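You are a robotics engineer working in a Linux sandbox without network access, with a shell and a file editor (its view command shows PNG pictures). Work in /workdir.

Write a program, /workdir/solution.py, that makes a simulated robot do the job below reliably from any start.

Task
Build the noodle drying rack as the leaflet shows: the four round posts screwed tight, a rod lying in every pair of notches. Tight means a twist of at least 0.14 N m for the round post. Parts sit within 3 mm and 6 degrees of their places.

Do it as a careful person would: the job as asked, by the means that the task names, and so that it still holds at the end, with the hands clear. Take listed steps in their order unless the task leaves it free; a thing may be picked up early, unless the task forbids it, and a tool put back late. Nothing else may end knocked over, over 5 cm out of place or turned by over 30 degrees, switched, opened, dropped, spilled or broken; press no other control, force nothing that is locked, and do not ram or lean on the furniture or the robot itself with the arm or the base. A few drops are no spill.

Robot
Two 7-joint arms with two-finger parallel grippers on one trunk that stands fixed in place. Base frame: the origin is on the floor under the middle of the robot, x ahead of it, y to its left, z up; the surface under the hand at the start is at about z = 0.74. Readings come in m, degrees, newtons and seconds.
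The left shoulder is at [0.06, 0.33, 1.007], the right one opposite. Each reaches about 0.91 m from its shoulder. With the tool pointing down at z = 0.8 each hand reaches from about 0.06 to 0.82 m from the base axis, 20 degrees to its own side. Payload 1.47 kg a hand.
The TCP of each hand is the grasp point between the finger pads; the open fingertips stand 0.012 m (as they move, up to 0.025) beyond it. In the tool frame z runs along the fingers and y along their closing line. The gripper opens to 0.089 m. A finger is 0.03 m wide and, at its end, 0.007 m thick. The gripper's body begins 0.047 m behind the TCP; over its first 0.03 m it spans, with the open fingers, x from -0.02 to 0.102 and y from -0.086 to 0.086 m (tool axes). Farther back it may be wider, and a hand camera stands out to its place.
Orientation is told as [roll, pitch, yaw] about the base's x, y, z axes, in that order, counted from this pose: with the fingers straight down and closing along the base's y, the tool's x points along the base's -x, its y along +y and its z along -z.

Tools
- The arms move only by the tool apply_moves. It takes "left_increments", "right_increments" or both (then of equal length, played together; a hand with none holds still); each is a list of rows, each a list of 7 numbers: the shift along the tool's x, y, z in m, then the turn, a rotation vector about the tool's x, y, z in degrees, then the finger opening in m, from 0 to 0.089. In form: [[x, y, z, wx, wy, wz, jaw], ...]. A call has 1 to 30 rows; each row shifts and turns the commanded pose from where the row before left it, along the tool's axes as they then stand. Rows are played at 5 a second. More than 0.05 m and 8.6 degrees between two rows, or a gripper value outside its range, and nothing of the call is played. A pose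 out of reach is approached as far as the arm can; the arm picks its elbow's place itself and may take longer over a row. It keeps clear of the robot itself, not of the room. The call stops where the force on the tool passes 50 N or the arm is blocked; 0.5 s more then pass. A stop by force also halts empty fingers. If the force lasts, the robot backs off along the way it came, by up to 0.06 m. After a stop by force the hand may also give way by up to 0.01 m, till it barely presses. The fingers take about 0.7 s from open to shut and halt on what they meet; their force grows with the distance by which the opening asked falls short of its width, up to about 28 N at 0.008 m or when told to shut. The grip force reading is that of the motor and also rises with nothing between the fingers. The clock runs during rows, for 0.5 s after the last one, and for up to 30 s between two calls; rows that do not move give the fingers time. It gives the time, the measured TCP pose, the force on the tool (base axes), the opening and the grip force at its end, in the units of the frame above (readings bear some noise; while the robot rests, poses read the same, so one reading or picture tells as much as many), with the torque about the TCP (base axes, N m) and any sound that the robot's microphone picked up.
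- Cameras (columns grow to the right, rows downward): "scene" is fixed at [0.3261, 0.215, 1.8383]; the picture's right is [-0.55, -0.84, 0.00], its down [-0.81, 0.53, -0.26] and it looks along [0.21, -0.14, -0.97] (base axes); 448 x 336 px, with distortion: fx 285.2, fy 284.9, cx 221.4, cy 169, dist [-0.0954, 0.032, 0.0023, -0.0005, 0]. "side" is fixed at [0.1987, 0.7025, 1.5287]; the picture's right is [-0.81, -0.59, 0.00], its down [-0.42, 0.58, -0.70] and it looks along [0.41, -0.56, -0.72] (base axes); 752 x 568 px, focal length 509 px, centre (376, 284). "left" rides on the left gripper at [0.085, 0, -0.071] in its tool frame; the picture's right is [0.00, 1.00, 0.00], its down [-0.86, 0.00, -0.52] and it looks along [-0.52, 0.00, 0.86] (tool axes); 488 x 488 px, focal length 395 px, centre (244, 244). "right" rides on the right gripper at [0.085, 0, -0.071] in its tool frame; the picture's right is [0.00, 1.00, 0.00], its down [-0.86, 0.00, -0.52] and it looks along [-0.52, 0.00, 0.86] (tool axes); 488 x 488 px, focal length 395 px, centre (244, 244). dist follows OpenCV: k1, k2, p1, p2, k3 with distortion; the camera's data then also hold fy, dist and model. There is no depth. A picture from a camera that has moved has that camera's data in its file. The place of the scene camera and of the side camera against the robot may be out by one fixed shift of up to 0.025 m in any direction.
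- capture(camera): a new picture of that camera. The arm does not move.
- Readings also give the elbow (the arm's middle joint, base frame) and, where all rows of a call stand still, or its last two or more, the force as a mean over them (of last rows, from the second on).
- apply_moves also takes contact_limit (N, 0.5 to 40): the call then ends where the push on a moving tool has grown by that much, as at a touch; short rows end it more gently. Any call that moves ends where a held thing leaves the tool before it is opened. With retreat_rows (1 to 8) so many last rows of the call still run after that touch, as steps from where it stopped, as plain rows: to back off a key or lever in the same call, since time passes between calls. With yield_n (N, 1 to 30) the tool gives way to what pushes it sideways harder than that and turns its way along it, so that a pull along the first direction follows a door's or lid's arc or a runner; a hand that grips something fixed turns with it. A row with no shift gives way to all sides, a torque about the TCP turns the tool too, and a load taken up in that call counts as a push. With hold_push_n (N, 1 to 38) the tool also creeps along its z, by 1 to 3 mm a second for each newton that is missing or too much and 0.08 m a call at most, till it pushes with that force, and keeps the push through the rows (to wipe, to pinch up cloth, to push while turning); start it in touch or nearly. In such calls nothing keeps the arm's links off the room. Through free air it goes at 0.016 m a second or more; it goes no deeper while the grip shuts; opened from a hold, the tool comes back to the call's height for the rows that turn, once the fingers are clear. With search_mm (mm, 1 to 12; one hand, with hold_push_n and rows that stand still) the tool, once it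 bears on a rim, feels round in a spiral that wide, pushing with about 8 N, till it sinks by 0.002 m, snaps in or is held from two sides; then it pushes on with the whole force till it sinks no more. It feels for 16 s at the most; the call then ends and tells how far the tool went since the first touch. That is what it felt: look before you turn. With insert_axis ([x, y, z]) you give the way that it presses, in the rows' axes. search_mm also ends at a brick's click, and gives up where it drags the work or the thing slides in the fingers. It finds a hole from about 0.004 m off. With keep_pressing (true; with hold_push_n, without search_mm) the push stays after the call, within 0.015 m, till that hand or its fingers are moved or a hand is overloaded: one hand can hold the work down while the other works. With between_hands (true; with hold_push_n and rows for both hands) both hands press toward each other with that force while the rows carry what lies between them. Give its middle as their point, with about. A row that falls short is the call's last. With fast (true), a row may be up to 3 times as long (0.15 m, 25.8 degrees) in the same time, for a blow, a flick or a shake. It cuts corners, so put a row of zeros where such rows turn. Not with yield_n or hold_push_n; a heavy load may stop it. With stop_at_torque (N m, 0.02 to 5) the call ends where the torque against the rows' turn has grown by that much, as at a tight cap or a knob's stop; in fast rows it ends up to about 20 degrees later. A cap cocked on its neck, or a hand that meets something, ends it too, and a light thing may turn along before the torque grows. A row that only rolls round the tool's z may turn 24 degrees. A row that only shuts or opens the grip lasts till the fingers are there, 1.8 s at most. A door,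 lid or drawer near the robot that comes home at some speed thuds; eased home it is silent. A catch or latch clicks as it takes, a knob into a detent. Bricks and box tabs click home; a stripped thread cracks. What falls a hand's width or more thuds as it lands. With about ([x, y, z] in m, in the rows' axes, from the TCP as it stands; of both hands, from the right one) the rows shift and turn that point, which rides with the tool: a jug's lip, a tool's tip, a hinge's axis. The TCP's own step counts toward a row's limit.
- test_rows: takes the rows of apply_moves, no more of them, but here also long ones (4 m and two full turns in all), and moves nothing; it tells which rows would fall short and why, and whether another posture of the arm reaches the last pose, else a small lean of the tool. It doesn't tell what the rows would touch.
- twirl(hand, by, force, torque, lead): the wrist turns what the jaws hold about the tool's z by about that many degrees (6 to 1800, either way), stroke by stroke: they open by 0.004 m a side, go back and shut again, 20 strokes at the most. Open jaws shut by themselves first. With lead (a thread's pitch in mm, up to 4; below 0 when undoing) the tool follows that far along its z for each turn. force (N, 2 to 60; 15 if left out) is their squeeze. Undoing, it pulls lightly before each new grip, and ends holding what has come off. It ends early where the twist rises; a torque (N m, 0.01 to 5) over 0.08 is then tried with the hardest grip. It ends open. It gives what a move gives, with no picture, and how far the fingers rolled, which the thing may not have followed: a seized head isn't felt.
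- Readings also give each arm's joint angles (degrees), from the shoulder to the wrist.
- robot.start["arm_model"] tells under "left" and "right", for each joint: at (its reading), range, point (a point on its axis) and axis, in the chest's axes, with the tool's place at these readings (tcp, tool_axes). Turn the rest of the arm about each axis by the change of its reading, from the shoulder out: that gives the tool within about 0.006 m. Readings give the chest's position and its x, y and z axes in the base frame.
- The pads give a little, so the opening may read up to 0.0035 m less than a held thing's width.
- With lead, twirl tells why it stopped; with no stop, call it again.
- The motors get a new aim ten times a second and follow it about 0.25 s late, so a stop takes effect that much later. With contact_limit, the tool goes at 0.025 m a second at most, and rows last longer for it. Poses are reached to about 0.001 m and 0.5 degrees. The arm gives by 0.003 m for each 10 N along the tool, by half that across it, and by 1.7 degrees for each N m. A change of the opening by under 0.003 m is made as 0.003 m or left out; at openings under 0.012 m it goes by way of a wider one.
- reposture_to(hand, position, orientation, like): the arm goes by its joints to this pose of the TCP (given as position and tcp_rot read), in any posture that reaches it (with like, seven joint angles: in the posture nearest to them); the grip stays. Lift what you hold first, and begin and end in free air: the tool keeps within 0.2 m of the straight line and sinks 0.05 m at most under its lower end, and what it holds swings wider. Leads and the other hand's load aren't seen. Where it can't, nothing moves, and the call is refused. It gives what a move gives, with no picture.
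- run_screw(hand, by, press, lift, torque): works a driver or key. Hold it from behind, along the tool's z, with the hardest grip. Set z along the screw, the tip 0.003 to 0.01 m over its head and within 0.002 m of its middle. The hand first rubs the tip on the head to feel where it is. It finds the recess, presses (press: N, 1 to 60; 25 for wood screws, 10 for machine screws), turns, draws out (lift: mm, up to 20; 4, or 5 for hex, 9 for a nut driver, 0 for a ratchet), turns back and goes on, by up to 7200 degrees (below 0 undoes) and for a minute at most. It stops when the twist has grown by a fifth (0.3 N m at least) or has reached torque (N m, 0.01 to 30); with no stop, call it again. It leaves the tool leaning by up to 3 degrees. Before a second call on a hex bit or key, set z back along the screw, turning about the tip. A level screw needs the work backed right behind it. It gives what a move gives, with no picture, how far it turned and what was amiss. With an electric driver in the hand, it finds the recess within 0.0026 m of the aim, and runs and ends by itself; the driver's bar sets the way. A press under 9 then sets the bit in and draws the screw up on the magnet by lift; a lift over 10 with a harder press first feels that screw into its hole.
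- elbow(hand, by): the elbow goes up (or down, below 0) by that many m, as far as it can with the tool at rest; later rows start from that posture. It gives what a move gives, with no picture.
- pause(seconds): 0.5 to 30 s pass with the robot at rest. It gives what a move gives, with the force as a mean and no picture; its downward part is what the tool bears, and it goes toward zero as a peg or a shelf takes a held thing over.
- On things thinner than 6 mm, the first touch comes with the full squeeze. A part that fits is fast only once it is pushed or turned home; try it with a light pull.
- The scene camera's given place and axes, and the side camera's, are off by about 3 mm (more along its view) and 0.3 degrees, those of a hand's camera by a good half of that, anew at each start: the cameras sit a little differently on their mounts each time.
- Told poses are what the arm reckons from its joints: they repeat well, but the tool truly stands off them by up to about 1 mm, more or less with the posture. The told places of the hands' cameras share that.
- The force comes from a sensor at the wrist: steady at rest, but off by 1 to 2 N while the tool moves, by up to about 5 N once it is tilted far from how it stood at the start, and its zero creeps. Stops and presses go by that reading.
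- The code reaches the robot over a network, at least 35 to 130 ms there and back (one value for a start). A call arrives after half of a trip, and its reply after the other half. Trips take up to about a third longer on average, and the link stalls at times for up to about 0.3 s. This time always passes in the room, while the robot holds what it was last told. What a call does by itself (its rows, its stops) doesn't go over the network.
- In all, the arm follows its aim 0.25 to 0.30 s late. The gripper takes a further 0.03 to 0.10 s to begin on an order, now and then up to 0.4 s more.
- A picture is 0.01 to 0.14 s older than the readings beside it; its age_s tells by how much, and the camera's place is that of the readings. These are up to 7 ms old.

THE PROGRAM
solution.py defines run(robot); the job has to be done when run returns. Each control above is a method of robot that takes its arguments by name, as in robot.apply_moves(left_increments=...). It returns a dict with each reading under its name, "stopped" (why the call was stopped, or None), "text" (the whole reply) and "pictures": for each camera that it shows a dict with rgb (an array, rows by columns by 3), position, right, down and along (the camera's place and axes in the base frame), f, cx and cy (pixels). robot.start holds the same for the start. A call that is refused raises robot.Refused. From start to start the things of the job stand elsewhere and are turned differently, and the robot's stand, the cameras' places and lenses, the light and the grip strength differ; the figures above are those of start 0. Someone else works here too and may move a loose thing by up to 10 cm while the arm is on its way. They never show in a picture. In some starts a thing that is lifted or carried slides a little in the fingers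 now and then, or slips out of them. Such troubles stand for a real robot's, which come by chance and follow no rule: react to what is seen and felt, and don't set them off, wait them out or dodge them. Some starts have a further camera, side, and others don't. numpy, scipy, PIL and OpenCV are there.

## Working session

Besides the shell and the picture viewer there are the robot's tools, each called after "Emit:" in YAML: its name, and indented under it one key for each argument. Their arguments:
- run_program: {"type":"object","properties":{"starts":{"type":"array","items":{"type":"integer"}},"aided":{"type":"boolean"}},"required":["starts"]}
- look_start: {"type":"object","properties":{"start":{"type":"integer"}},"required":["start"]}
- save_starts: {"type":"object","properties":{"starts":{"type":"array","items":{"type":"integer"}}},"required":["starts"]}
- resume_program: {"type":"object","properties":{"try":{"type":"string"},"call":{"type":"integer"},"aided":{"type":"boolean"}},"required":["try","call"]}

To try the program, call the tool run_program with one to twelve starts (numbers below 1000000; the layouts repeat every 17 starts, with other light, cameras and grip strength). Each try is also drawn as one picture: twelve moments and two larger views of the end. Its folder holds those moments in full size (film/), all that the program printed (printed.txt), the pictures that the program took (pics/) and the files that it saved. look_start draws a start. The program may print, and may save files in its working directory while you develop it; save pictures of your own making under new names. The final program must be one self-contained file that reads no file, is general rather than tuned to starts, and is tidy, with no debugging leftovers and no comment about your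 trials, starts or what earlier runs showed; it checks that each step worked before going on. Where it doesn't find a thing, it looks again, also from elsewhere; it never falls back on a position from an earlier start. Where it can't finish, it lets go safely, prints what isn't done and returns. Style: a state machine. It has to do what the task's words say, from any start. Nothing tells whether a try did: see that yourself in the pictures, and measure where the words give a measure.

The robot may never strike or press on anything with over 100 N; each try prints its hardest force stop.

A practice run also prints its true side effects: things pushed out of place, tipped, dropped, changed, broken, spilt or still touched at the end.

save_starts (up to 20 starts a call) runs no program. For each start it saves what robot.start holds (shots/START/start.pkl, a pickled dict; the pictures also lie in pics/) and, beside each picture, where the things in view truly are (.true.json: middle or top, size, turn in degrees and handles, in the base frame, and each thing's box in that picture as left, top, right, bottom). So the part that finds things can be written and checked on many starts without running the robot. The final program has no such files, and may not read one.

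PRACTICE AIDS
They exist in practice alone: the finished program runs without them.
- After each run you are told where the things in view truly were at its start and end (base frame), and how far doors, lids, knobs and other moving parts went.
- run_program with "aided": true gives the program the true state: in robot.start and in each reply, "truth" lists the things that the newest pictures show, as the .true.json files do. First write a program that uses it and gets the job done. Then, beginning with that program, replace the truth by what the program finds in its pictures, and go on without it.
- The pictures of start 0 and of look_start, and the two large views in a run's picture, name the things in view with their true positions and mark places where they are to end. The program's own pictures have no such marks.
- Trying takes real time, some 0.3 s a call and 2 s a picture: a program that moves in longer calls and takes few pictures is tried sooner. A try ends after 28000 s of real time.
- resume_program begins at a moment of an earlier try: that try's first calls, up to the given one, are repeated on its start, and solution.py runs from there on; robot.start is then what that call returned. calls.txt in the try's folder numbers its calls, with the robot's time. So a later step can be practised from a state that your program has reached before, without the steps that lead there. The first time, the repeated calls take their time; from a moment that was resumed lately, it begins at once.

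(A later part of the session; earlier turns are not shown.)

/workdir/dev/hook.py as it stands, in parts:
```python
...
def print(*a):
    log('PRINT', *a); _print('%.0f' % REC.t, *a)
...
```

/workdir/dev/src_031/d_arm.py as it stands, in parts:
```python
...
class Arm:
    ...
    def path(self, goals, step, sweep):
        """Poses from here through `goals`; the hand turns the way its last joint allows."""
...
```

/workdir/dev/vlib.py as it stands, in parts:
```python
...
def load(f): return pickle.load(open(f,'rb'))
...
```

```bash
cd /workdir && python3 - <<'EOF'
import pickle
first,calls=pickle.load(open('runs/031_start136/calls.pkl','rb'))
n,k,r=calls[149]; print(k); print(r['text'][:1200])
EOF
dev/lg 031_start136 188 228 190 | grep -v "fit rod\|fit square\|fit round" | cut -c1-200
```

```text
{'right_increments': [[-0.0002, -0.0001, 0.0039, 0.0, -0.0, -0.0, 0.035], [-0.0001, -0.0001, 0.0039, 0.1, -0.1, -0.0, 0.035], [-0.0002, -0.0001, 0.0039, -0.0, -0.0, -0.1, 0.035], [-0.0001, -0.0002, 0.0039, 0.0, -0.0, 0.0, 0.035], [-0.0, 0.0, 0.0034, 0.0, -0.0, 0.0, 0.035], [0.0, 0.0, 0.0033, 0.0, -0.0, 0.0, 0.035], [0.0, 0.0, 0.0033, 0.0, -0.0, 0.0, 0.035], [0.0, 0.0, 0.0034, 0.0, -0.0, 0.0, 0.035], [0.0, -0.0, 0.0033, 0.0, -0.0, 0.0, 0.035], [0.0, -0.0, 0.0033, 0.0, -0.0, 0.0, 0.035], [0.0001, -0.0, 0.0039, 0.0, -0.0, 0.0, 0.035], [-0.0, -0.0, 0.0039, 0.0, -0.0, 0.0, 0.035], [-0.0, -0.0, 0.0039, 0.0, -0.0, 0.0, 0.035], [-0.0, -0.0, 0.0039, 0.0, -0.0, 0.0, 0.035], [0.0, -0.0, 0.0039, 0.0, -0.0, 0.0, 0.035], [0.0, -0.0, 0.0039, 0.0, -0.0, 0.0, 0.035], [0.0, -0.0, 0.0039, 0.0, -0.0, 0.0, 0.035], [0.0, -0.0, 0.0039, 0.0, -0.0, 0.0, 0.035], [0.0001, -0.0, 0.0038, 0.0, -0.0, 0.0, 0.035]], 'contact_limit': 4.0}
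time_s: 309.7
left_position: [0.3604, 0.4711, 1.1107]
left_tcp_rot: [5.5, 14.1, -159.2]
left_ft_force: [1.1, 0.4, -0.6]
left_ft_torque: [-0.04, 0.14, -0.02]
left_width: 0.0887
left_grip_force: 0.1
left_joint angles: [-20.9, -39.4, -6.3, 131.4, 2.9, 74.4, -6.6]
left_elbow: [-0.0779, 0.2831, 1.266]
right_position: [0.4475, -0.1896, 0.7974]
right_tcp_rot: [0.4, -0.1, 179.9]
right_ft_force: [0.3, 0.0, 0.0]
right_ft_torque: [0.01, 0.04, 0.0]
right_width: 0.0348
right_grip_force: 0.0
right_joint angles: [31.0, 7.1, -10.8, 140.4, 1.9, 32.8, 18.8]
right_elbow: [0.1402, -0.2931, 1.2909]
right joints allow a turn about the tool's z of: [160.0, -190.0]
chest position: [-0.0001, -0.0, 1.0068]
chest axes: [[1.0, 0.0, 0.0], [0.0, 1.0, 0.0], [0.0, 0.0, 1.0]]
stopped in row 15 (right hand): the force on the tool changed by as much as was asked; the commanded pose now lies on the row's line, as far along as the tool got
 189 366.7 l 4 p [0.4397 -0.0047 1.1036] [0.0 27.9 160.0] F [1.2 0.3 -1.2] T [-0.05 0.07 -0.05] w 0.0887 j [50 -4 34] 
 190 366.7 fit base 5 views 4 score 0.74 2256 at [0.4447 0.0443 0.753 ] d [ 0.5 0.6 -0.2] [0. 0. 0.]
 190 366.7 fit rail 1 views 6 score 0.85 1704 at [ 0.4486 -0.2501 0.7595] d [-0.1 0.3 -0.2] [ 0.7 -0.1 -0.1]
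 190 366.7 fit rail 1 views 6 score 0.79 1672 at [ 0.4486 -0.3098 0.7594] d [-0.1 -0.1 -0. ] [ 0.2 -0. 0. ]
 190 366.7 fit rail 1 views 6 score 0.20 1882 at [ 0.4479 -0.1899 0.7596] d [-1.5 -5.5 -0. ] [ 2.3 -0.2 2. ]
 190 366.7 fit rail 1 views 6 score 0.82 1608 at [ 0.4486 -0.3699 0.7597] d [-0.2 -0.1 -0.4] [-0.4 -0.2 -0. ]
 190 366.7 fit rail 1 views 10 score 0.09 1748 at [ 0.4568 -0.0795 0.8724] d [0.7 1.4 2.4] [-0.8 0.3 -0.3]
 190 366.7 fit rail 1 views 10 score 0.10 2151 at [0.4336 0.1694 0.8724] d [ 0.3 2. -0.6] [-0.1 0. 1.5]
 190 366.7 searched rail [0.747] 4s [np.float64(0.85) np.float64(0.83) np.float64(0.69) np.float64(0.62) np.float64(0.56) np.float64(0.5)]
 190 366.7 found rail [ 0.4368 -0.2183 0.7593] axis [0.9993 0.0384 0.0026] x [-0.0032 0.0153 0.9999] 0.85
 190 366.7 SHIFT_BASE left step 3 rail at [0.125 0.0 0.095]
 190 366.7 CHOOSE left step 3 rail at [0.125 0.0 0.095]
 191 381.6 l 14 p [0.3606 0.4704 1.1107] [5.5 14.0 -159.3] F [0.5 0.2 -0.6] T [-0.02 0.05 -0.01] w 0.0887 j [ 25 -33 20] 
 192 384.0 reposture left [0.3604 0.4705 1.1104] [5.3 14.0 -159.4] [-18.6 -39.6 -7.8 131.3 1.6 74.4 -5.5] 
 193 384.0 APPROACH right step 3 rail at [0.125 0.0 0.095]
 193 384.0 plan right [ 0.4485 -0.3099 0.7594] cost 3.9 lean [ 0.0001 -0.1952] [-0.1397 -0.013 ] grip [0. 0. 0.0266] CARRY
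 194 386.8 r 10 p [0.4484 -0.3088 0.8449] [0.1 -0.5 179.9] F [0.2 0.1 0.4] T [0.0 0.04 -0.01] w 0.0352 j [-15 18 2] 
 195 386.8 fit rail 1 views 1 score 0.80 345 at [ 0.4485 -0.3099 0.7594] d [-0.4 0.3 0.3] [0. 0.1 0.1]
 195 386.8 fit rail 1 views 1 score 0.59 359 at [ 0.4142 -0.3096 0.7596] d [ 0.2 -0. 0.2] [-0. -0.1 -0. ]
 195 386.8 fit rail 1 views 1 score 0.49 346 at [ 0.4312 -0.3096 0.7596] d [ 0.7 0. -0.2] [-0. -0.1 0. ]
 195 386.8 fit rail 1 views 1 score 0.53 320 at [ 0.4652 -0.3096 0.7597] d [ 2.2 0. -1.7] [ 0. -0.3 0. ]
 195 386.8 fit rail 1 views 1 score 0.69 290 at [ 0.4822 -0.3095 0.7597] d [ 0. -0. -0.] [0. 0. 0.]
 195 386.8 GRASP right step 3 rail at [0.125 0.0 0.095]
 196 391.6 r 19 p [0.449 -0.3099 0.7746] [0.0 0.2 -179.7] F [0.5 0.4 -0.2] T [-0.05 0.08 0.0] w 0.0352 j [-15 17 6] cl4.0 
 197 391.6 fit rail 1 views 1 score 0.77 248 at [ 0.4482 -0.3096 0.7597] d [ 0.1 -0.2 0.2] [ 0. 0.1 -0. ]
 197 391.6 fit rail 1 views 1 score 0.66 208 at [ 0.4142 -0.3098 0.7599] d [ 0.1 -0. 0.1] [0. 0. 0.]
 197 391.6 fit rail 1 views 1 score 0.48 220 at [ 0.4312 -0.3098 0.7599] d [-0.5 0.1 -0.8] [-0. 0.2 -0.1]
 197 391.6 fit rail 1 views 1 score 0.41 266 at [ 0.4652 -0.3097 0.7599] d [-0.6 -0. -1. ] [-0. 0.1 -0.1]
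 197 391.6 fit rail 1 views 1 score 0.65 263 at [ 0.4822 -0.3097 0.7599] d [-0.1 0. -0.1] [ 0. 0. -0.]
 198 393.0 r 1 p [0.4488 -0.3099 0.7745] [0.0 0.2 -179.7] F [0.3 0.5 -0.2] T [-0.04 0.05 0.01] w 0.0219 j [-15 17 6] 
 199 394.2 r 3 p [0.4479 -0.3098 0.8098] [0.0 0.2 -179.7] F [0.5 0.2 -1.0] T [-0.03 0.08 -0.01] w 0.0219 j [-15 18 3] 
 199 394.2 CARRY right step 3 rail at [0.125 0.0 0.095]
 200 398.8 r 19 p [0.4518 -0.1352 0.9808] [-0.2 0.3 -178.3] F [0.3 0.6 -0.6] T [-0.08 0.06 -0.01] w 0.0219 j [-7 32 21] 
 201 403.1 r 18 p [0.4601 0.212 0.9785] [-0.1 0.2 -174.2] F [0.8 0.2 -0.9] T [-0.02 0.13 0.0] w 0.0219 j [39 35 57] 
 202 403.1 fit base 5 views 1 score 0.74 111 at [0.4336 0.1694 0.861 ] d [-0.3 -0.4 0.4] [ 0. 0. -0.]
 202 403.1 fit rail 1 views 1 score 0.75 207 at [0.4601 0.212 0.9645] d [-0.5 0.1 0.2] [-0.1 0.2 0.2]
 202 403.1 fit rail 1 views 1 score 0.75 207 at [0.4601 0.212 0.9645] d [-0.5 0.1 4.2] [-0.1 0.2 0.2]
 202 403.1 fit rail 1 views 1 score 0.75 207 at [0.4601 0.212 0.9645] d [-0.5 0.1 4.2] [-0.1 0.2 0.2]
 202 403.1 SEAT right step 3 rail at [0.125 0.0 0.095]
 203 408.7 r 24 p [0.4344 0.1684 0.921] [0.0 0.3 -174.8] F [0.5 0.4 -0.5] T [-0.06 0.09 0.0] w 0.0219 j [26 39 62] cl8.0 
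 204 413.6 r 20 p [0.434 0.169 0.8875] [0.0 0.3 -174.8] F [0.1 0.3 0.0] T [-0.07 0.06 -0.01] w 0.0219 j [26 38 62] cl8.0 TOUCH 20
 205 415.0 r 3 p [0.4339 0.169 0.8875] [0.0 0.3 -174.8] F [0.2 0.4 -0.3] T [-0.05 0.04 0.0] w 0.0352 j [26 38 62] 
 206 416.4 r 4 p [0.4334 0.1683 0.9176] [-0.1 0.3 -174.8] F [0.2 0.4 -0.3] T [-0.05 0.04 0.0] w 0.0352 j [26 38 62] 
 207 418.0 r 4 p [0.4337 0.1681 0.9622] [0.0 0.3 -174.8] F [0.3 0.1 0.1] T [-0.01 0.05 0.0] w 0.0352 j [27 39 60] 
 207 418.0 CHECK right step 3 rail at [0.125 0.0 0.095]
 208 418.0 fit rail 1 views 1 score 0.80 346 at [0.4336 0.1694 0.8724] d [-0.2 -0.5 0.1] [-0.1 0.2 -0.3]
 208 418.0 fit rail 1 views 1 score 0.63 361 at [0.3995 0.1659 0.8726] d [ 0.2 -0. 0.1] [-0. -0.3 0.1]
 208 418.0 fit rail 1 views 1 score 0.51 343 at [0.4164 0.1674 0.8725] d [ 0.8 0.1 -0.3] [-0. -0.2 0. ]
 208 418.0 fit rail 1 views 1 score 0.55 318 at [0.4503 0.1704 0.8724] d [ 4. 0.4 -0. ] [-0. 0.1 0. ]
 208 418.0 fit rail 1 views 1 score 0.72 290 at [0.4672 0.1719 0.8723] d [ 0. -0. -0.] [-0. 0.1 0. ]
 208 418.0 CHOOSE right step 3 rail at [0.125 0.0 0.095]
 209 418.0 APPROACH right step 3 rail at [-0.125 0.0 0.095]
 209 418.0 plan right [ 0.4485 -0.2498 0.7593] cost 3.5 lean [0. 0.0869] [0. 0.0869] grip [-0.0339 0. 0.0411] NUDGE
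 210 422.3 r 13 p [0.4836 -0.2499 0.8572] [-0.4 -0.1 -179.8] F [0.2 0.5 0.0] T [-0.06 0.04 0.0] w 0.0284 j [-15 26 11] 
 211 422.3 fit rail 1 views 1 score 0.82 367 at [ 0.4485 -0.2498 0.7593] d [-0.4 0.1 0.2] [-0. 0.2 0. ]
 211 422.3 fit rail 1 views 1 score 0.65 350 at [ 0.4141 -0.2497 0.7595] d [-0.1 0. -0. ] [-0. 0. -0.]
 211 422.3 fit rail 1 views 1 score 0.50 354 at [ 0.4311 -0.2497 0.7595] d [ 0.8 0. -0.4] [-0. -0.6 -0. ]
 211 422.3 fit rail 1 views 1 score 0.51 353 at [ 0.4651 -0.2497 0.7595] d [1. 0. 0.2] [-0. 0.1 0. ]
 211 422.3 fit rail 1 views 1 score 0.65 349 at [ 0.4821 -0.2497 0.7595] d [-0. 0. -0.1] [-0. 0.1 0. ]
 211 422.3 NUDGE right step 3 rail at [-0.125 0.0 0.095]
 212 426.9 r 18 p [0.4832 -0.2497 0.7892] [-0.3 0.0 -179.8] F [0.2 -0.3 1.9] T [0.0 0.11 0.01] w 0.0284 j [-18 28 18] cl4.0 
 213 428.3 r 12 p [0.4831 -0.2496 0.7892] [-0.4 0.0 -179.7] F [0.4 0.0 0.7] T [-0.03 0.08 0.0] w 0.0284 j [-18 28 18] cl3.0 TOUCH 4
 214 429.1 r 1 p [0.483 -0.2496 0.7905] [-0.3 0.0 -179.7] F [0.2 0.5 -0.3] T [-0.06 0.03 0.0] w 0.0284 j [-18 28 18] 
 215 431.3 r 8 p [0.483 -0.2655 0.7903] [-0.3 0.0 -179.8] F [0.0 0.5 0.1] T [0.0 0.01 0.0] w 0.0284 j [-20 28 15] cl4.0 
 216 432.3 r 2 p [0.4831 -0.2621 0.7899] [-0.3 0.0 -179.7] F [0.5 0.2 -0.4] T [-0.03 0.08 0.0] w 0.0284 j [-19 28 16] 
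 217 434.1 r 6 p [0.4827 -0.2617 0.8606] [-0.3 0.0 -179.8] F [0.7 0.4 -0.1] T [-0.06 0.11 0.0] w 0.0284 j [-20 29 9] 
 218 434.1 fit rail 1 views 1 score 0.83 379 at [ 0.4482 -0.2622 0.7595] d [0.2 2.3 0.2] [-0. -0.1 -5.1]
 218 434.1 fit rail 1 views 1 score 0.66 368 at [ 0.4146 -0.2568 0.7597] d [-0.3 0. -0.2] [ 0. 0.2 -0. ]
 218 434.1 fit rail 1 views 1 score 0.54 376 at [ 0.4315 -0.2584 0.7597] d [ 0.4 -0. -0.4] [ 0. -0.4 0. ]
 218 434.1 fit rail 1 views 1 score 0.53 371 at [ 0.4654 -0.2614 0.7598] d [ 0.8 -0.1 0.1] [0.1 0.1 0. ]
 218 434.1 fit rail 1 views 1 score 0.67 359 at [ 0.4823 -0.2629 0.7598] d [-0.2 -0. -0.2] [-0. 0.1 0. ]
 218 434.1 CHOOSE right step 3 rail at [-0.125 0.0 0.095]
 219 434.1 APPROACH right step 3 rail at [-0.125 0.0 0.095]
 219 434.1 plan right [ 0.4485 -0.37 0.7593] cost 3.5 lean [ 0.0003 -0.3656] [-0.0673 -0.0063] grip [0. 0. 0.0268] CARRY
 220 437.0 r 4 p [0.4491 -0.3686 0.8448] [0.4 0.1 -179.9] F [0.6 0.4 -0.1] T [-0.06 0.1 0.0] w 0.0352 j [-26 21 -7] 
 221 437.0 fit rail 1 views 1 score 0.81 348 at [ 0.4485 -0.37 0.7593] d [-0.3 0.2 0.2] [ 0.1 0. -0. ]
 221 437.0 fit rail 1 views 1 score 0.59 362 at [ 0.4142 -0.3698 0.7594] d [ 0.1 -0. 0.1] [ 0.1 -0.1 0. ]
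 221 437.0 fit rail 1 views 1 score 0.47 353 at [ 0.4312 -0.3698 0.7594] d [-1.4 0. -0.2] [ 0. -0.2 0. ]
 221 437.0 fit rail 1 views 1 score 0.50 322 at [ 0.4652 -0.3698 0.7595] d [ 0.8 0. -0. ] [0.1 0.3 0. ]
 221 437.0 fit rail 1 views 1 score 0.69 290 at [ 0.4822 -0.3698 0.7595] d [0. 0. 0.] [ 0.1 -0. 0. ]
 221 437.0 GRASP right step 3 rail at [-0.125 0.0 0.095]
 222 442.0 r 19 p [0.4483 -0.3691 0.7746] [0.4 0.1 -179.9] F [0.3 0.2 0.1] T [-0.02 0.06 -0.01] w 0.0352 j [-26 20 -1] cl4.0 
 223 442.0 fit rail 1 views 1 score 0.74 246 at [ 0.4482 -0.3698 0.7594] d [-0.1 0. 0.4] [0.1 0.1 0. ]
 223 442.0 fit rail 1 views 1 score 0.64 210 at [ 0.4141 -0.3698 0.7599] d [ 0.3 -0. 0.2] [ 0. -0. 0.]
 223 442.0 fit rail 1 views 1 score 0.49 225 at [ 0.4311 -0.3698 0.7598] d [-0.4 0. -0.8] [ 0.1 0.2 -0.1]
 223 442.0 fit rail 1 views 1 score 0.43 269 at [ 0.4651 -0.3698 0.7598] d [-0.6 -0.1 -1. ] [ 0.1 0.1 -0.1]
 223 442.0 fit rail 1 views 1 score 0.63 264 at [ 0.4821 -0.3698 0.7597] d [-0. -0. -0.] [-0. -0. 0.]
 224 444.4 r 1 p [0.4476 -0.3696 0.7748] [0.4 0.1 -179.9] F [1.0 0.7 0.4] T [-0.03 0.06 -0.01] w 0.0219 j [-26 20 -1] 
 225 445.6 r 3 p [0.4482 -0.3691 0.8098] [0.4 0.1 -179.9] F [0.5 0.4 -0.5] T [-0.06 0.08 -0.01] w 0.0219 j [-26 20 -4] 
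 225 445.6 CARRY right step 3 rail at [-0.125 0.0 0.095]
 226 447.6 r 27 p [0.448 -0.3691 0.9293] [0.4 0.2 -179.8] F [0.5 0.3 -0.3] T [-0.05 0.09 -0.01] w 0.0 j [-25 18 -10] stopped in row 7 (right hand): the held thing left the tool; the commande
 226 447.6 PRINT stopped while trying to bring it over its place and look at both: stopped in row 7 (right hand): the held thing left the tool; the commanded pose is now the measured one
 226 447.6 RECOVER right step 3 rail at [-0.125 0.0 0.095]
 227 448.6 r 2 p [0.4479 -0.3692 0.9294] [0.4 0.1 -179.9] F [0.2 0.1 -0.4] T [-0.02 0.04 -0.01] w 0.0 j [-25 18 -10] 
 227 448.6 PRINT a rail slipped out of the fingers
 228 449.6 r 1 p [0.4479 -0.3692 0.9294] [0.4 0.1 -179.9] F [0.2 0.1 -0.2] T [0.0 0.04 -0.01] w 0.0148 j [-25 18 -10] 
```

Emit:
save_starts:
  starts: [3020,3021,3022,3023,3024,3025,3026,3027,3028,3029,3030,3031,3032,3033,3034,3035,3036,3037,3038,3039]

```text
shots/3020: start.pkl, pics/000_scene.true.json, pics/000_right.true.json, pics/000_left.true.json, pics/000_side.true.json
shots/3021: start.pkl, pics/000_scene.true.json, pics/000_right.true.json, pics/000_left.true.json, pics/000_side.true.json
shots/3022: start.pkl, pics/000_scene.true.json, pics/000_right.true.json, pics/000_left.true.json, pics/000_side.true.json
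shots/3023: start.pkl, pics/000_scene.true.json, pics/000_right.true.json, pics/000_left.true.json, pics/000_side.true.json
shots/3024: start.pkl, pics/000_scene.true.json, pics/000_right.true.json, pics/000_left.true.json, pics/000_side.true.json
shots/3025: start.pkl, pics/000_scene.true.json, pics/000_right.true.json, pics/000_left.true.json, pics/000_side.true.json
shots/3026: start.pkl, pics/000_scene.true.json, pics/000_right.true.json, pics/000_left.true.json, pics/000_side.true.json
shots/3027: start.pkl, pics/000_scene.true.json, pics/000_right.true.json, pics/000_left.true.json, pics/000_side.true.json
shots/3028: start.pkl, pics/000_scene.true.json, pics/000_right.true.json, pics/000_left.true.json, pics/000_side.true.json
shots/3029: start.pkl, pics/000_scene.true.json, pics/000_right.true.json, pics/000_left.true.json, pics/000_side.true.json
shots/3030: start.pkl, pics/000_scene.true.json, pics/000_right.true.json, pics/000_left.true.json, pics/000_side.true.json
shots/3031: start.pkl, pics/000_scene.true.json, pics/000_right.true.json, pics/000_left.true.json, pics/000_side.true.json
shots/3032: start.pkl, pics/000_scene.true.json, pics/000_right.true.json, pics/000_left.true.json, pics/000_side.true.json
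shots/3033: start.pkl, pics/000_scene.true.json, pics/000_right.true.json, pics/000_left.true.json, pics/000_side.true.json
shots/3034: start.pkl, pics/000_scene.true.json, pics/000_right.true.json, pics/000_left.true.json, pics/000_side.true.json
shots/3035: start.pkl, pics/000_scene.true.json, pics/000_right.true.json, pics/000_left.true.json, pics/000_side.true.json
shots/3036: start.pkl, pics/000_scene.true.json, pics/000_right.true.json, pics/000_left.true.json, pics/000_side.true.json
shots/3037: start.pkl, pics/000_scene.true.json, pics/000_right.true.json, pics/000_left.true.json, pics/000_side.true.json
shots/3038: start.pkl, pics/000_scene.true.json, pics/000_right.true.json, pics/000_left.true.json, pics/000_side.true.json
shots/3039: start.pkl, pics/000_scene.true.json, pics/000_right.true.json, pics/000_left.true.json, pics/000_side.true.json
```

Emit:
save_starts:
  starts: [3040,3041,3042,3043,3044,3045,3046,3047,3048,3049,3050,3051,3052,3053,3054,3055,3056,3057,3058,3059]

```text
shots/3040: start.pkl, pics/000_scene.true.json, pics/000_right.true.json, pics/000_left.true.json, pics/000_side.true.json
shots/3041: start.pkl, pics/000_scene.true.json, pics/000_right.true.json, pics/000_left.true.json, pics/000_side.true.json
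shots/3042: start.pkl, pics/000_scene.true.json, pics/000_right.true.json, pics/000_left.true.json, pics/000_side.true.json
shots/3043: start.pkl, pics/000_scene.true.json, pics/000_right.true.json, pics/000_left.true.json, pics/000_side.true.json
shots/3044: start.pkl, pics/000_scene.true.json, pics/000_right.true.json, pics/000_left.true.json, pics/000_side.true.json
shots/3045: start.pkl, pics/000_scene.true.json, pics/000_right.true.json, pics/000_left.true.json, pics/000_side.true.json
shots/3046: start.pkl, pics/000_scene.true.json, pics/000_right.true.json, pics/000_left.true.json, pics/000_side.true.json
shots/3047: start.pkl, pics/000_scene.true.json, pics/000_right.true.json, pics/000_left.true.json, pics/000_side.true.json
shots/3048: start.pkl, pics/000_scene.true.json, pics/000_right.true.json, pics/000_left.true.json, pics/000_side.true.json
shots/3049: start.pkl, pics/000_scene.true.json, pics/000_right.true.json, pics/000_left.true.json, pics/000_side.true.json
shots/3050: start.pkl, pics/000_scene.true.json, pics/000_right.true.json, pics/000_left.true.json, pics/000_side.true.json
shots/3051: start.pkl, pics/000_scene.true.json, pics/000_right.true.json, pics/000_left.true.json, pics/000_side.true.json
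shots/3052: start.pkl, pics/000_scene.true.json, pics/000_right.true.json, pics/000_left.true.json, pics/000_side.true.json
shots/3053: start.pkl, pics/000_scene.true.json, pics/000_right.true.json, pics/000_left.true.json, pics/000_side.true.json
shots/3054: start.pkl, pics/000_scene.true.json, pics/000_right.true.json, pics/000_left.true.json, pics/000_side.true.json
shots/3055: start.pkl, pics/000_scene.true.json, pics/000_right.true.json, pics/000_left.true.json, pics/000_side.true.json
shots/3056: start.pkl, pics/000_scene.true.json, pics/000_right.true.json, pics/000_left.true.json, pics/000_side.true.json
shots/3057: start.pkl, pics/000_scene.true.json, pics/000_right.true.json, pics/000_left.true.json, pics/000_side.true.json
shots/3058: start.pkl, pics/000_scene.true.json, pics/000_right.true.json, pics/000_left.true.json, pics/000_side.true.json
shots/3059: start.pkl, pics/000_scene.true.json, pics/000_right.true.json, pics/000_left.true.json, pics/000_side.true.json
```

Emit:
save_starts:
  starts: [3060,3061,3062,3063,3064,3065,3066,3067,3068,3069,3070,3071,3072,3073,3074,3075,3076,3077,3078,3079]

```text
shots/3060: start.pkl, pics/000_scene.true.json, pics/000_right.true.json, pics/000_left.true.json, pics/000_side.true.json
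shots/3061: start.pkl, pics/000_scene.true.json, pics/000_right.true.json, pics/000_left.true.json, pics/000_side.true.json
shots/3062: start.pkl, pics/000_scene.true.json, pics/000_right.true.json, pics/000_left.true.json, pics/000_side.true.json
shots/3063: start.pkl, pics/000_scene.true.json, pics/000_right.true.json, pics/000_left.true.json, pics/000_side.true.json
shots/3064: start.pkl, pics/000_scene.true.json, pics/000_right.true.json, pics/000_left.true.json, pics/000_side.true.json
shots/3065: start.pkl, pics/000_scene.true.json, pics/000_right.true.json, pics/000_left.true.json, pics/000_side.true.json
shots/3066: start.pkl, pics/000_scene.true.json, pics/000_right.true.json, pics/000_left.true.json, pics/000_side.true.json
shots/3067: start.pkl, pics/000_scene.true.json, pics/000_right.true.json, pics/000_left.true.json, pics/000_side.true.json
shots/3068: start.pkl, pics/000_scene.true.json, pics/000_right.true.json, pics/000_left.true.json, pics/000_side.true.json
shots/3069: start.pkl, pics/000_scene.true.json, pics/000_right.true.json, pics/000_left.true.json, pics/000_side.true.json
shots/3070: start.pkl, pics/000_scene.true.json, pics/000_right.true.json, pics/000_left.true.json, pics/000_side.true.json
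shots/3071: start.pkl, pics/000_scene.true.json, pics/000_right.true.json, pics/000_left.true.json, pics/000_side.true.json
shots/3072: start.pkl, pics/000_scene.true.json, pics/000_right.true.json, pics/000_left.true.json, pics/000_side.true.json
shots/3073: start.pkl, pics/000_scene.true.json, pics/000_right.true.json, pics/000_left.true.json, pics/000_side.true.json
shots/3074: start.pkl, pics/000_scene.true.json, pics/000_right.true.json, pics/000_left.true.json, pics/000_side.true.json
shots/3075: start.pkl, pics/000_scene.true.json, pics/000_right.true.json, pics/000_left.true.json, pics/000_side.true.json
shots/3076: start.pkl, pics/000_scene.true.json, pics/000_right.true.json, pics/000_left.true.json, pics/000_side.true.json
shots/3077: start.pkl, pics/000_scene.true.json, pics/000_right.true.json, pics/000_left.true.json, pics/000_side.true.json
shots/3078: start.pkl, pics/000_scene.true.json, pics/000_right.true.json, pics/000_left.true.json, pics/000_side.true.json
shots/3079: start.pkl, pics/000_scene.true.json, pics/000_right.true.json, pics/000_left.true.json, pics/000_side.true.json
```

Emit:
save_starts:
  starts: [3080,3081,3082,3083,3084,3085,3086,3087,3088,3089,3090,3091,3092,3093,3094,3095,3096,3097,3098,3099]

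```text
shots/3080: start.pkl, pics/000_scene.true.json, pics/000_right.true.json, pics/000_left.true.json, pics/000_side.true.json
shots/3081: start.pkl, pics/000_scene.true.json, pics/000_right.true.json, pics/000_left.true.json, pics/000_side.true.json
shots/3082: start.pkl, pics/000_scene.true.json, pics/000_right.true.json, pics/000_left.true.json, pics/000_side.true.json
shots/3083: start.pkl, pics/000_scene.true.json, pics/000_right.true.json, pics/000_left.true.json, pics/000_side.true.json
shots/3084: start.pkl, pics/000_scene.true.json, pics/000_right.true.json, pics/000_left.true.json, pics/000_side.true.json
shots/3085: start.pkl, pics/000_scene.true.json, pics/000_right.true.json, pics/000_left.true.json, pics/000_side.true.json
shots/3086: start.pkl, pics/000_scene.true.json, pics/000_right.true.json, pics/000_left.true.json, pics/000_side.true.json
shots/3087: start.pkl, pics/000_scene.true.json, pics/000_right.true.json, pics/000_left.true.json, pics/000_side.true.json
shots/3088: start.pkl, pics/000_scene.true.json, pics/000_right.true.json, pics/000_left.true.json, pics/000_side.true.json
shots/3089: start.pkl, pics/000_scene.true.json, pics/000_right.true.json, pics/000_left.true.json, pics/000_side.true.json
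shots/3090: start.pkl, pics/000_scene.true.json, pics/000_right.true.json, pics/000_left.true.json, pics/000_side.true.json
shots/3091: start.pkl, pics/000_scene.true.json, pics/000_right.true.json, pics/000_left.true.json, pics/000_side.true.json
shots/3092: start.pkl, pics/000_scene.true.json, pics/000_right.true.json, pics/000_left.true.json, pics/000_side.true.json
shots/3093: start.pkl, pics/000_scene.true.json, pics/000_right.true.json, pics/000_left.true.json, pics/000_side.true.json
shots/3094: start.pkl, pics/000_scene.true.json, pics/000_right.true.json, pics/000_left.true.json, pics/000_side.true.json
shots/3095: start.pkl, pics/000_scene.true.json, pics/000_right.true.json, pics/000_left.true.json, pics/000_side.true.json
shots/3096: start.pkl, pics/000_scene.true.json, pics/000_right.true.json, pics/000_left.true.json, pics/000_side.true.json
shots/3097: start.pkl, pics/000_scene.true.json, pics/000_right.true.json, pics/000_left.true.json, pics/000_side.true.json
shots/3098: start.pkl, pics/000_scene.true.json, pics/000_right.true.json, pics/000_left.true.json, pics/000_side.true.json
shots/3099: start.pkl, pics/000_scene.true.json, pics/000_right.true.json, pics/000_left.true.json, pics/000_side.true.json
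```

```bash
cd /workdir && cat > dev/cams.py <<'EOF'
import glob,cv2,numpy as np,os,re,json
rows=[];seen=set()
for d in sorted(glob.glob('/workdir/runs/*_start*'))+sorted(glob.glob('/workdir/shots/*')):
    s=re.findall(r'(\d+)$',d)[0]
    if s in seen: continue
    for c in ('left','right'):
        f=d+f'/pics/000_{c}.png'
        if not os.path.exists(f): continue
        seen.add(s)
        im=cv2.imread(f); t=im[:280].astype(np.float32); g=t.mean(2)
        noise=np.median(np.abs(g-cv2.GaussianBlur(g,(0,0),1.2)))/np.median(g)*100
        G=im.mean(2).astype(np.float32)
        g1=np.hypot(cv2.Sobel(G,5,1,0),cv2.Sobel(G,5,0,1)); B=cv2.GaussianBlur(G,(0,0),2); g2=np.hypot(cv2.Sobel(B,5,1,0),cv2.Sobel(B,5,0,1))
        m=g2>np.percentile(g2,99.5); sharp=np.percentile(g1[m],90)/np.percentile(g2[m],90)
        med=np.median(t.reshape(-1,3),0); j=json.load(open(f[:-3]+'json'))
        rows.append((s+c[0],np.median(t),(t[...,1]>245).mean(),noise,sharp,med[2]/med[0],med[1]/np.sqrt(med[0]*med[2]),j.get('f',0),'dist' in j))
print(len(rows), 'with dist', sum(r[-1] for r in rows))
for k,n in enumerate(('bright','burnt','noise','sharp','r/b','green','f'),1):
    L=sorted(rows,key=lambda r:r[k]); f=lambda R:' '.join('%s:%.2f'%(r[0],r[k]) for r in R)
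    print(n,'median %.2f'%L[len(L)//2][k],'\n  lo',f(L[:8]),'\n  hi',f(L[-8:]))
EOF
python3 dev/cams.py
```

```text
378 with dist 0
bright median 116.00 
  lo 140r:61.00 3071l:77.00 3051r:79.00 3026r:86.00 3038r:86.00 8r:87.00 3031r:87.00 3032r:87.00 
  hi 2010l:148.00 3056l:148.00 2017r:150.00 108r:151.00 2017l:153.00 3060l:153.00 3095r:154.00 135l:211.00
burnt median 0.00 
  lo 0r:0.00 17l:0.00 17r:0.00 13l:0.00 13r:0.00 30l:0.00 30r:0.00 34l:0.00 
  hi 111l:0.03 3002r:0.03 3003l:0.03 2017r:0.03 112r:0.03 3070l:0.03 2017l:0.04 135l:0.43
noise median 0.72 
  lo 2017r:0.34 3006l:0.37 12l:0.38 126l:0.39 135l:0.39 111l:0.41 146l:0.41 122r:0.42 
  hi 15l:1.40 2000r:1.42 135r:1.43 3029r:1.46 3008r:1.53 3007r:1.56 3015r:1.56 3074r:1.57
sharp median 2.50 
  lo 107l:1.73 3052l:1.76 143l:1.77 144l:1.77 10l:1.78 125l:1.81 3098l:1.82 3046l:1.83 
  hi 3016r:3.19 121r:3.20 3070l:3.22 138r:3.23 2019r:3.23 2000r:3.24 2011r:3.26 2017l:3.35
r/b median 1.45 
  lo 10l:0.99 2000l:1.07 2017r:1.10 3099r:1.11 137r:1.14 3068r:1.16 2008l:1.17 3010r:1.19 
  hi 47l:1.89 3060l:1.90 8l:1.92 123l:1.94 3042l:1.95 30l:1.95 3031l:1.96 2010r:2.01
green median 1.04 
  lo 16r:0.97 108l:0.97 3065r:0.97 3099r:0.98 3084r:0.98 3098r:0.99 2014r:0.99 3055r:0.99 
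  hi 3009l:1.09 122r:1.09 140r:1.10 2005l:1.10 3009r:1.11 3031r:1.11 3032r:1.11 123r:1.13
f median 395.40 
  lo 5l:395.40 5r:395.40 0l:395.40 0r:395.40 17l:395.40 17r:395.40 13l:395.40 13r:395.40 
  hi 3096l:395.40 3096r:395.40 3097l:395.40 3097r:395.40 3098l:395.40 3098r:395.40 3099l:395.40 3099r:395.40
```

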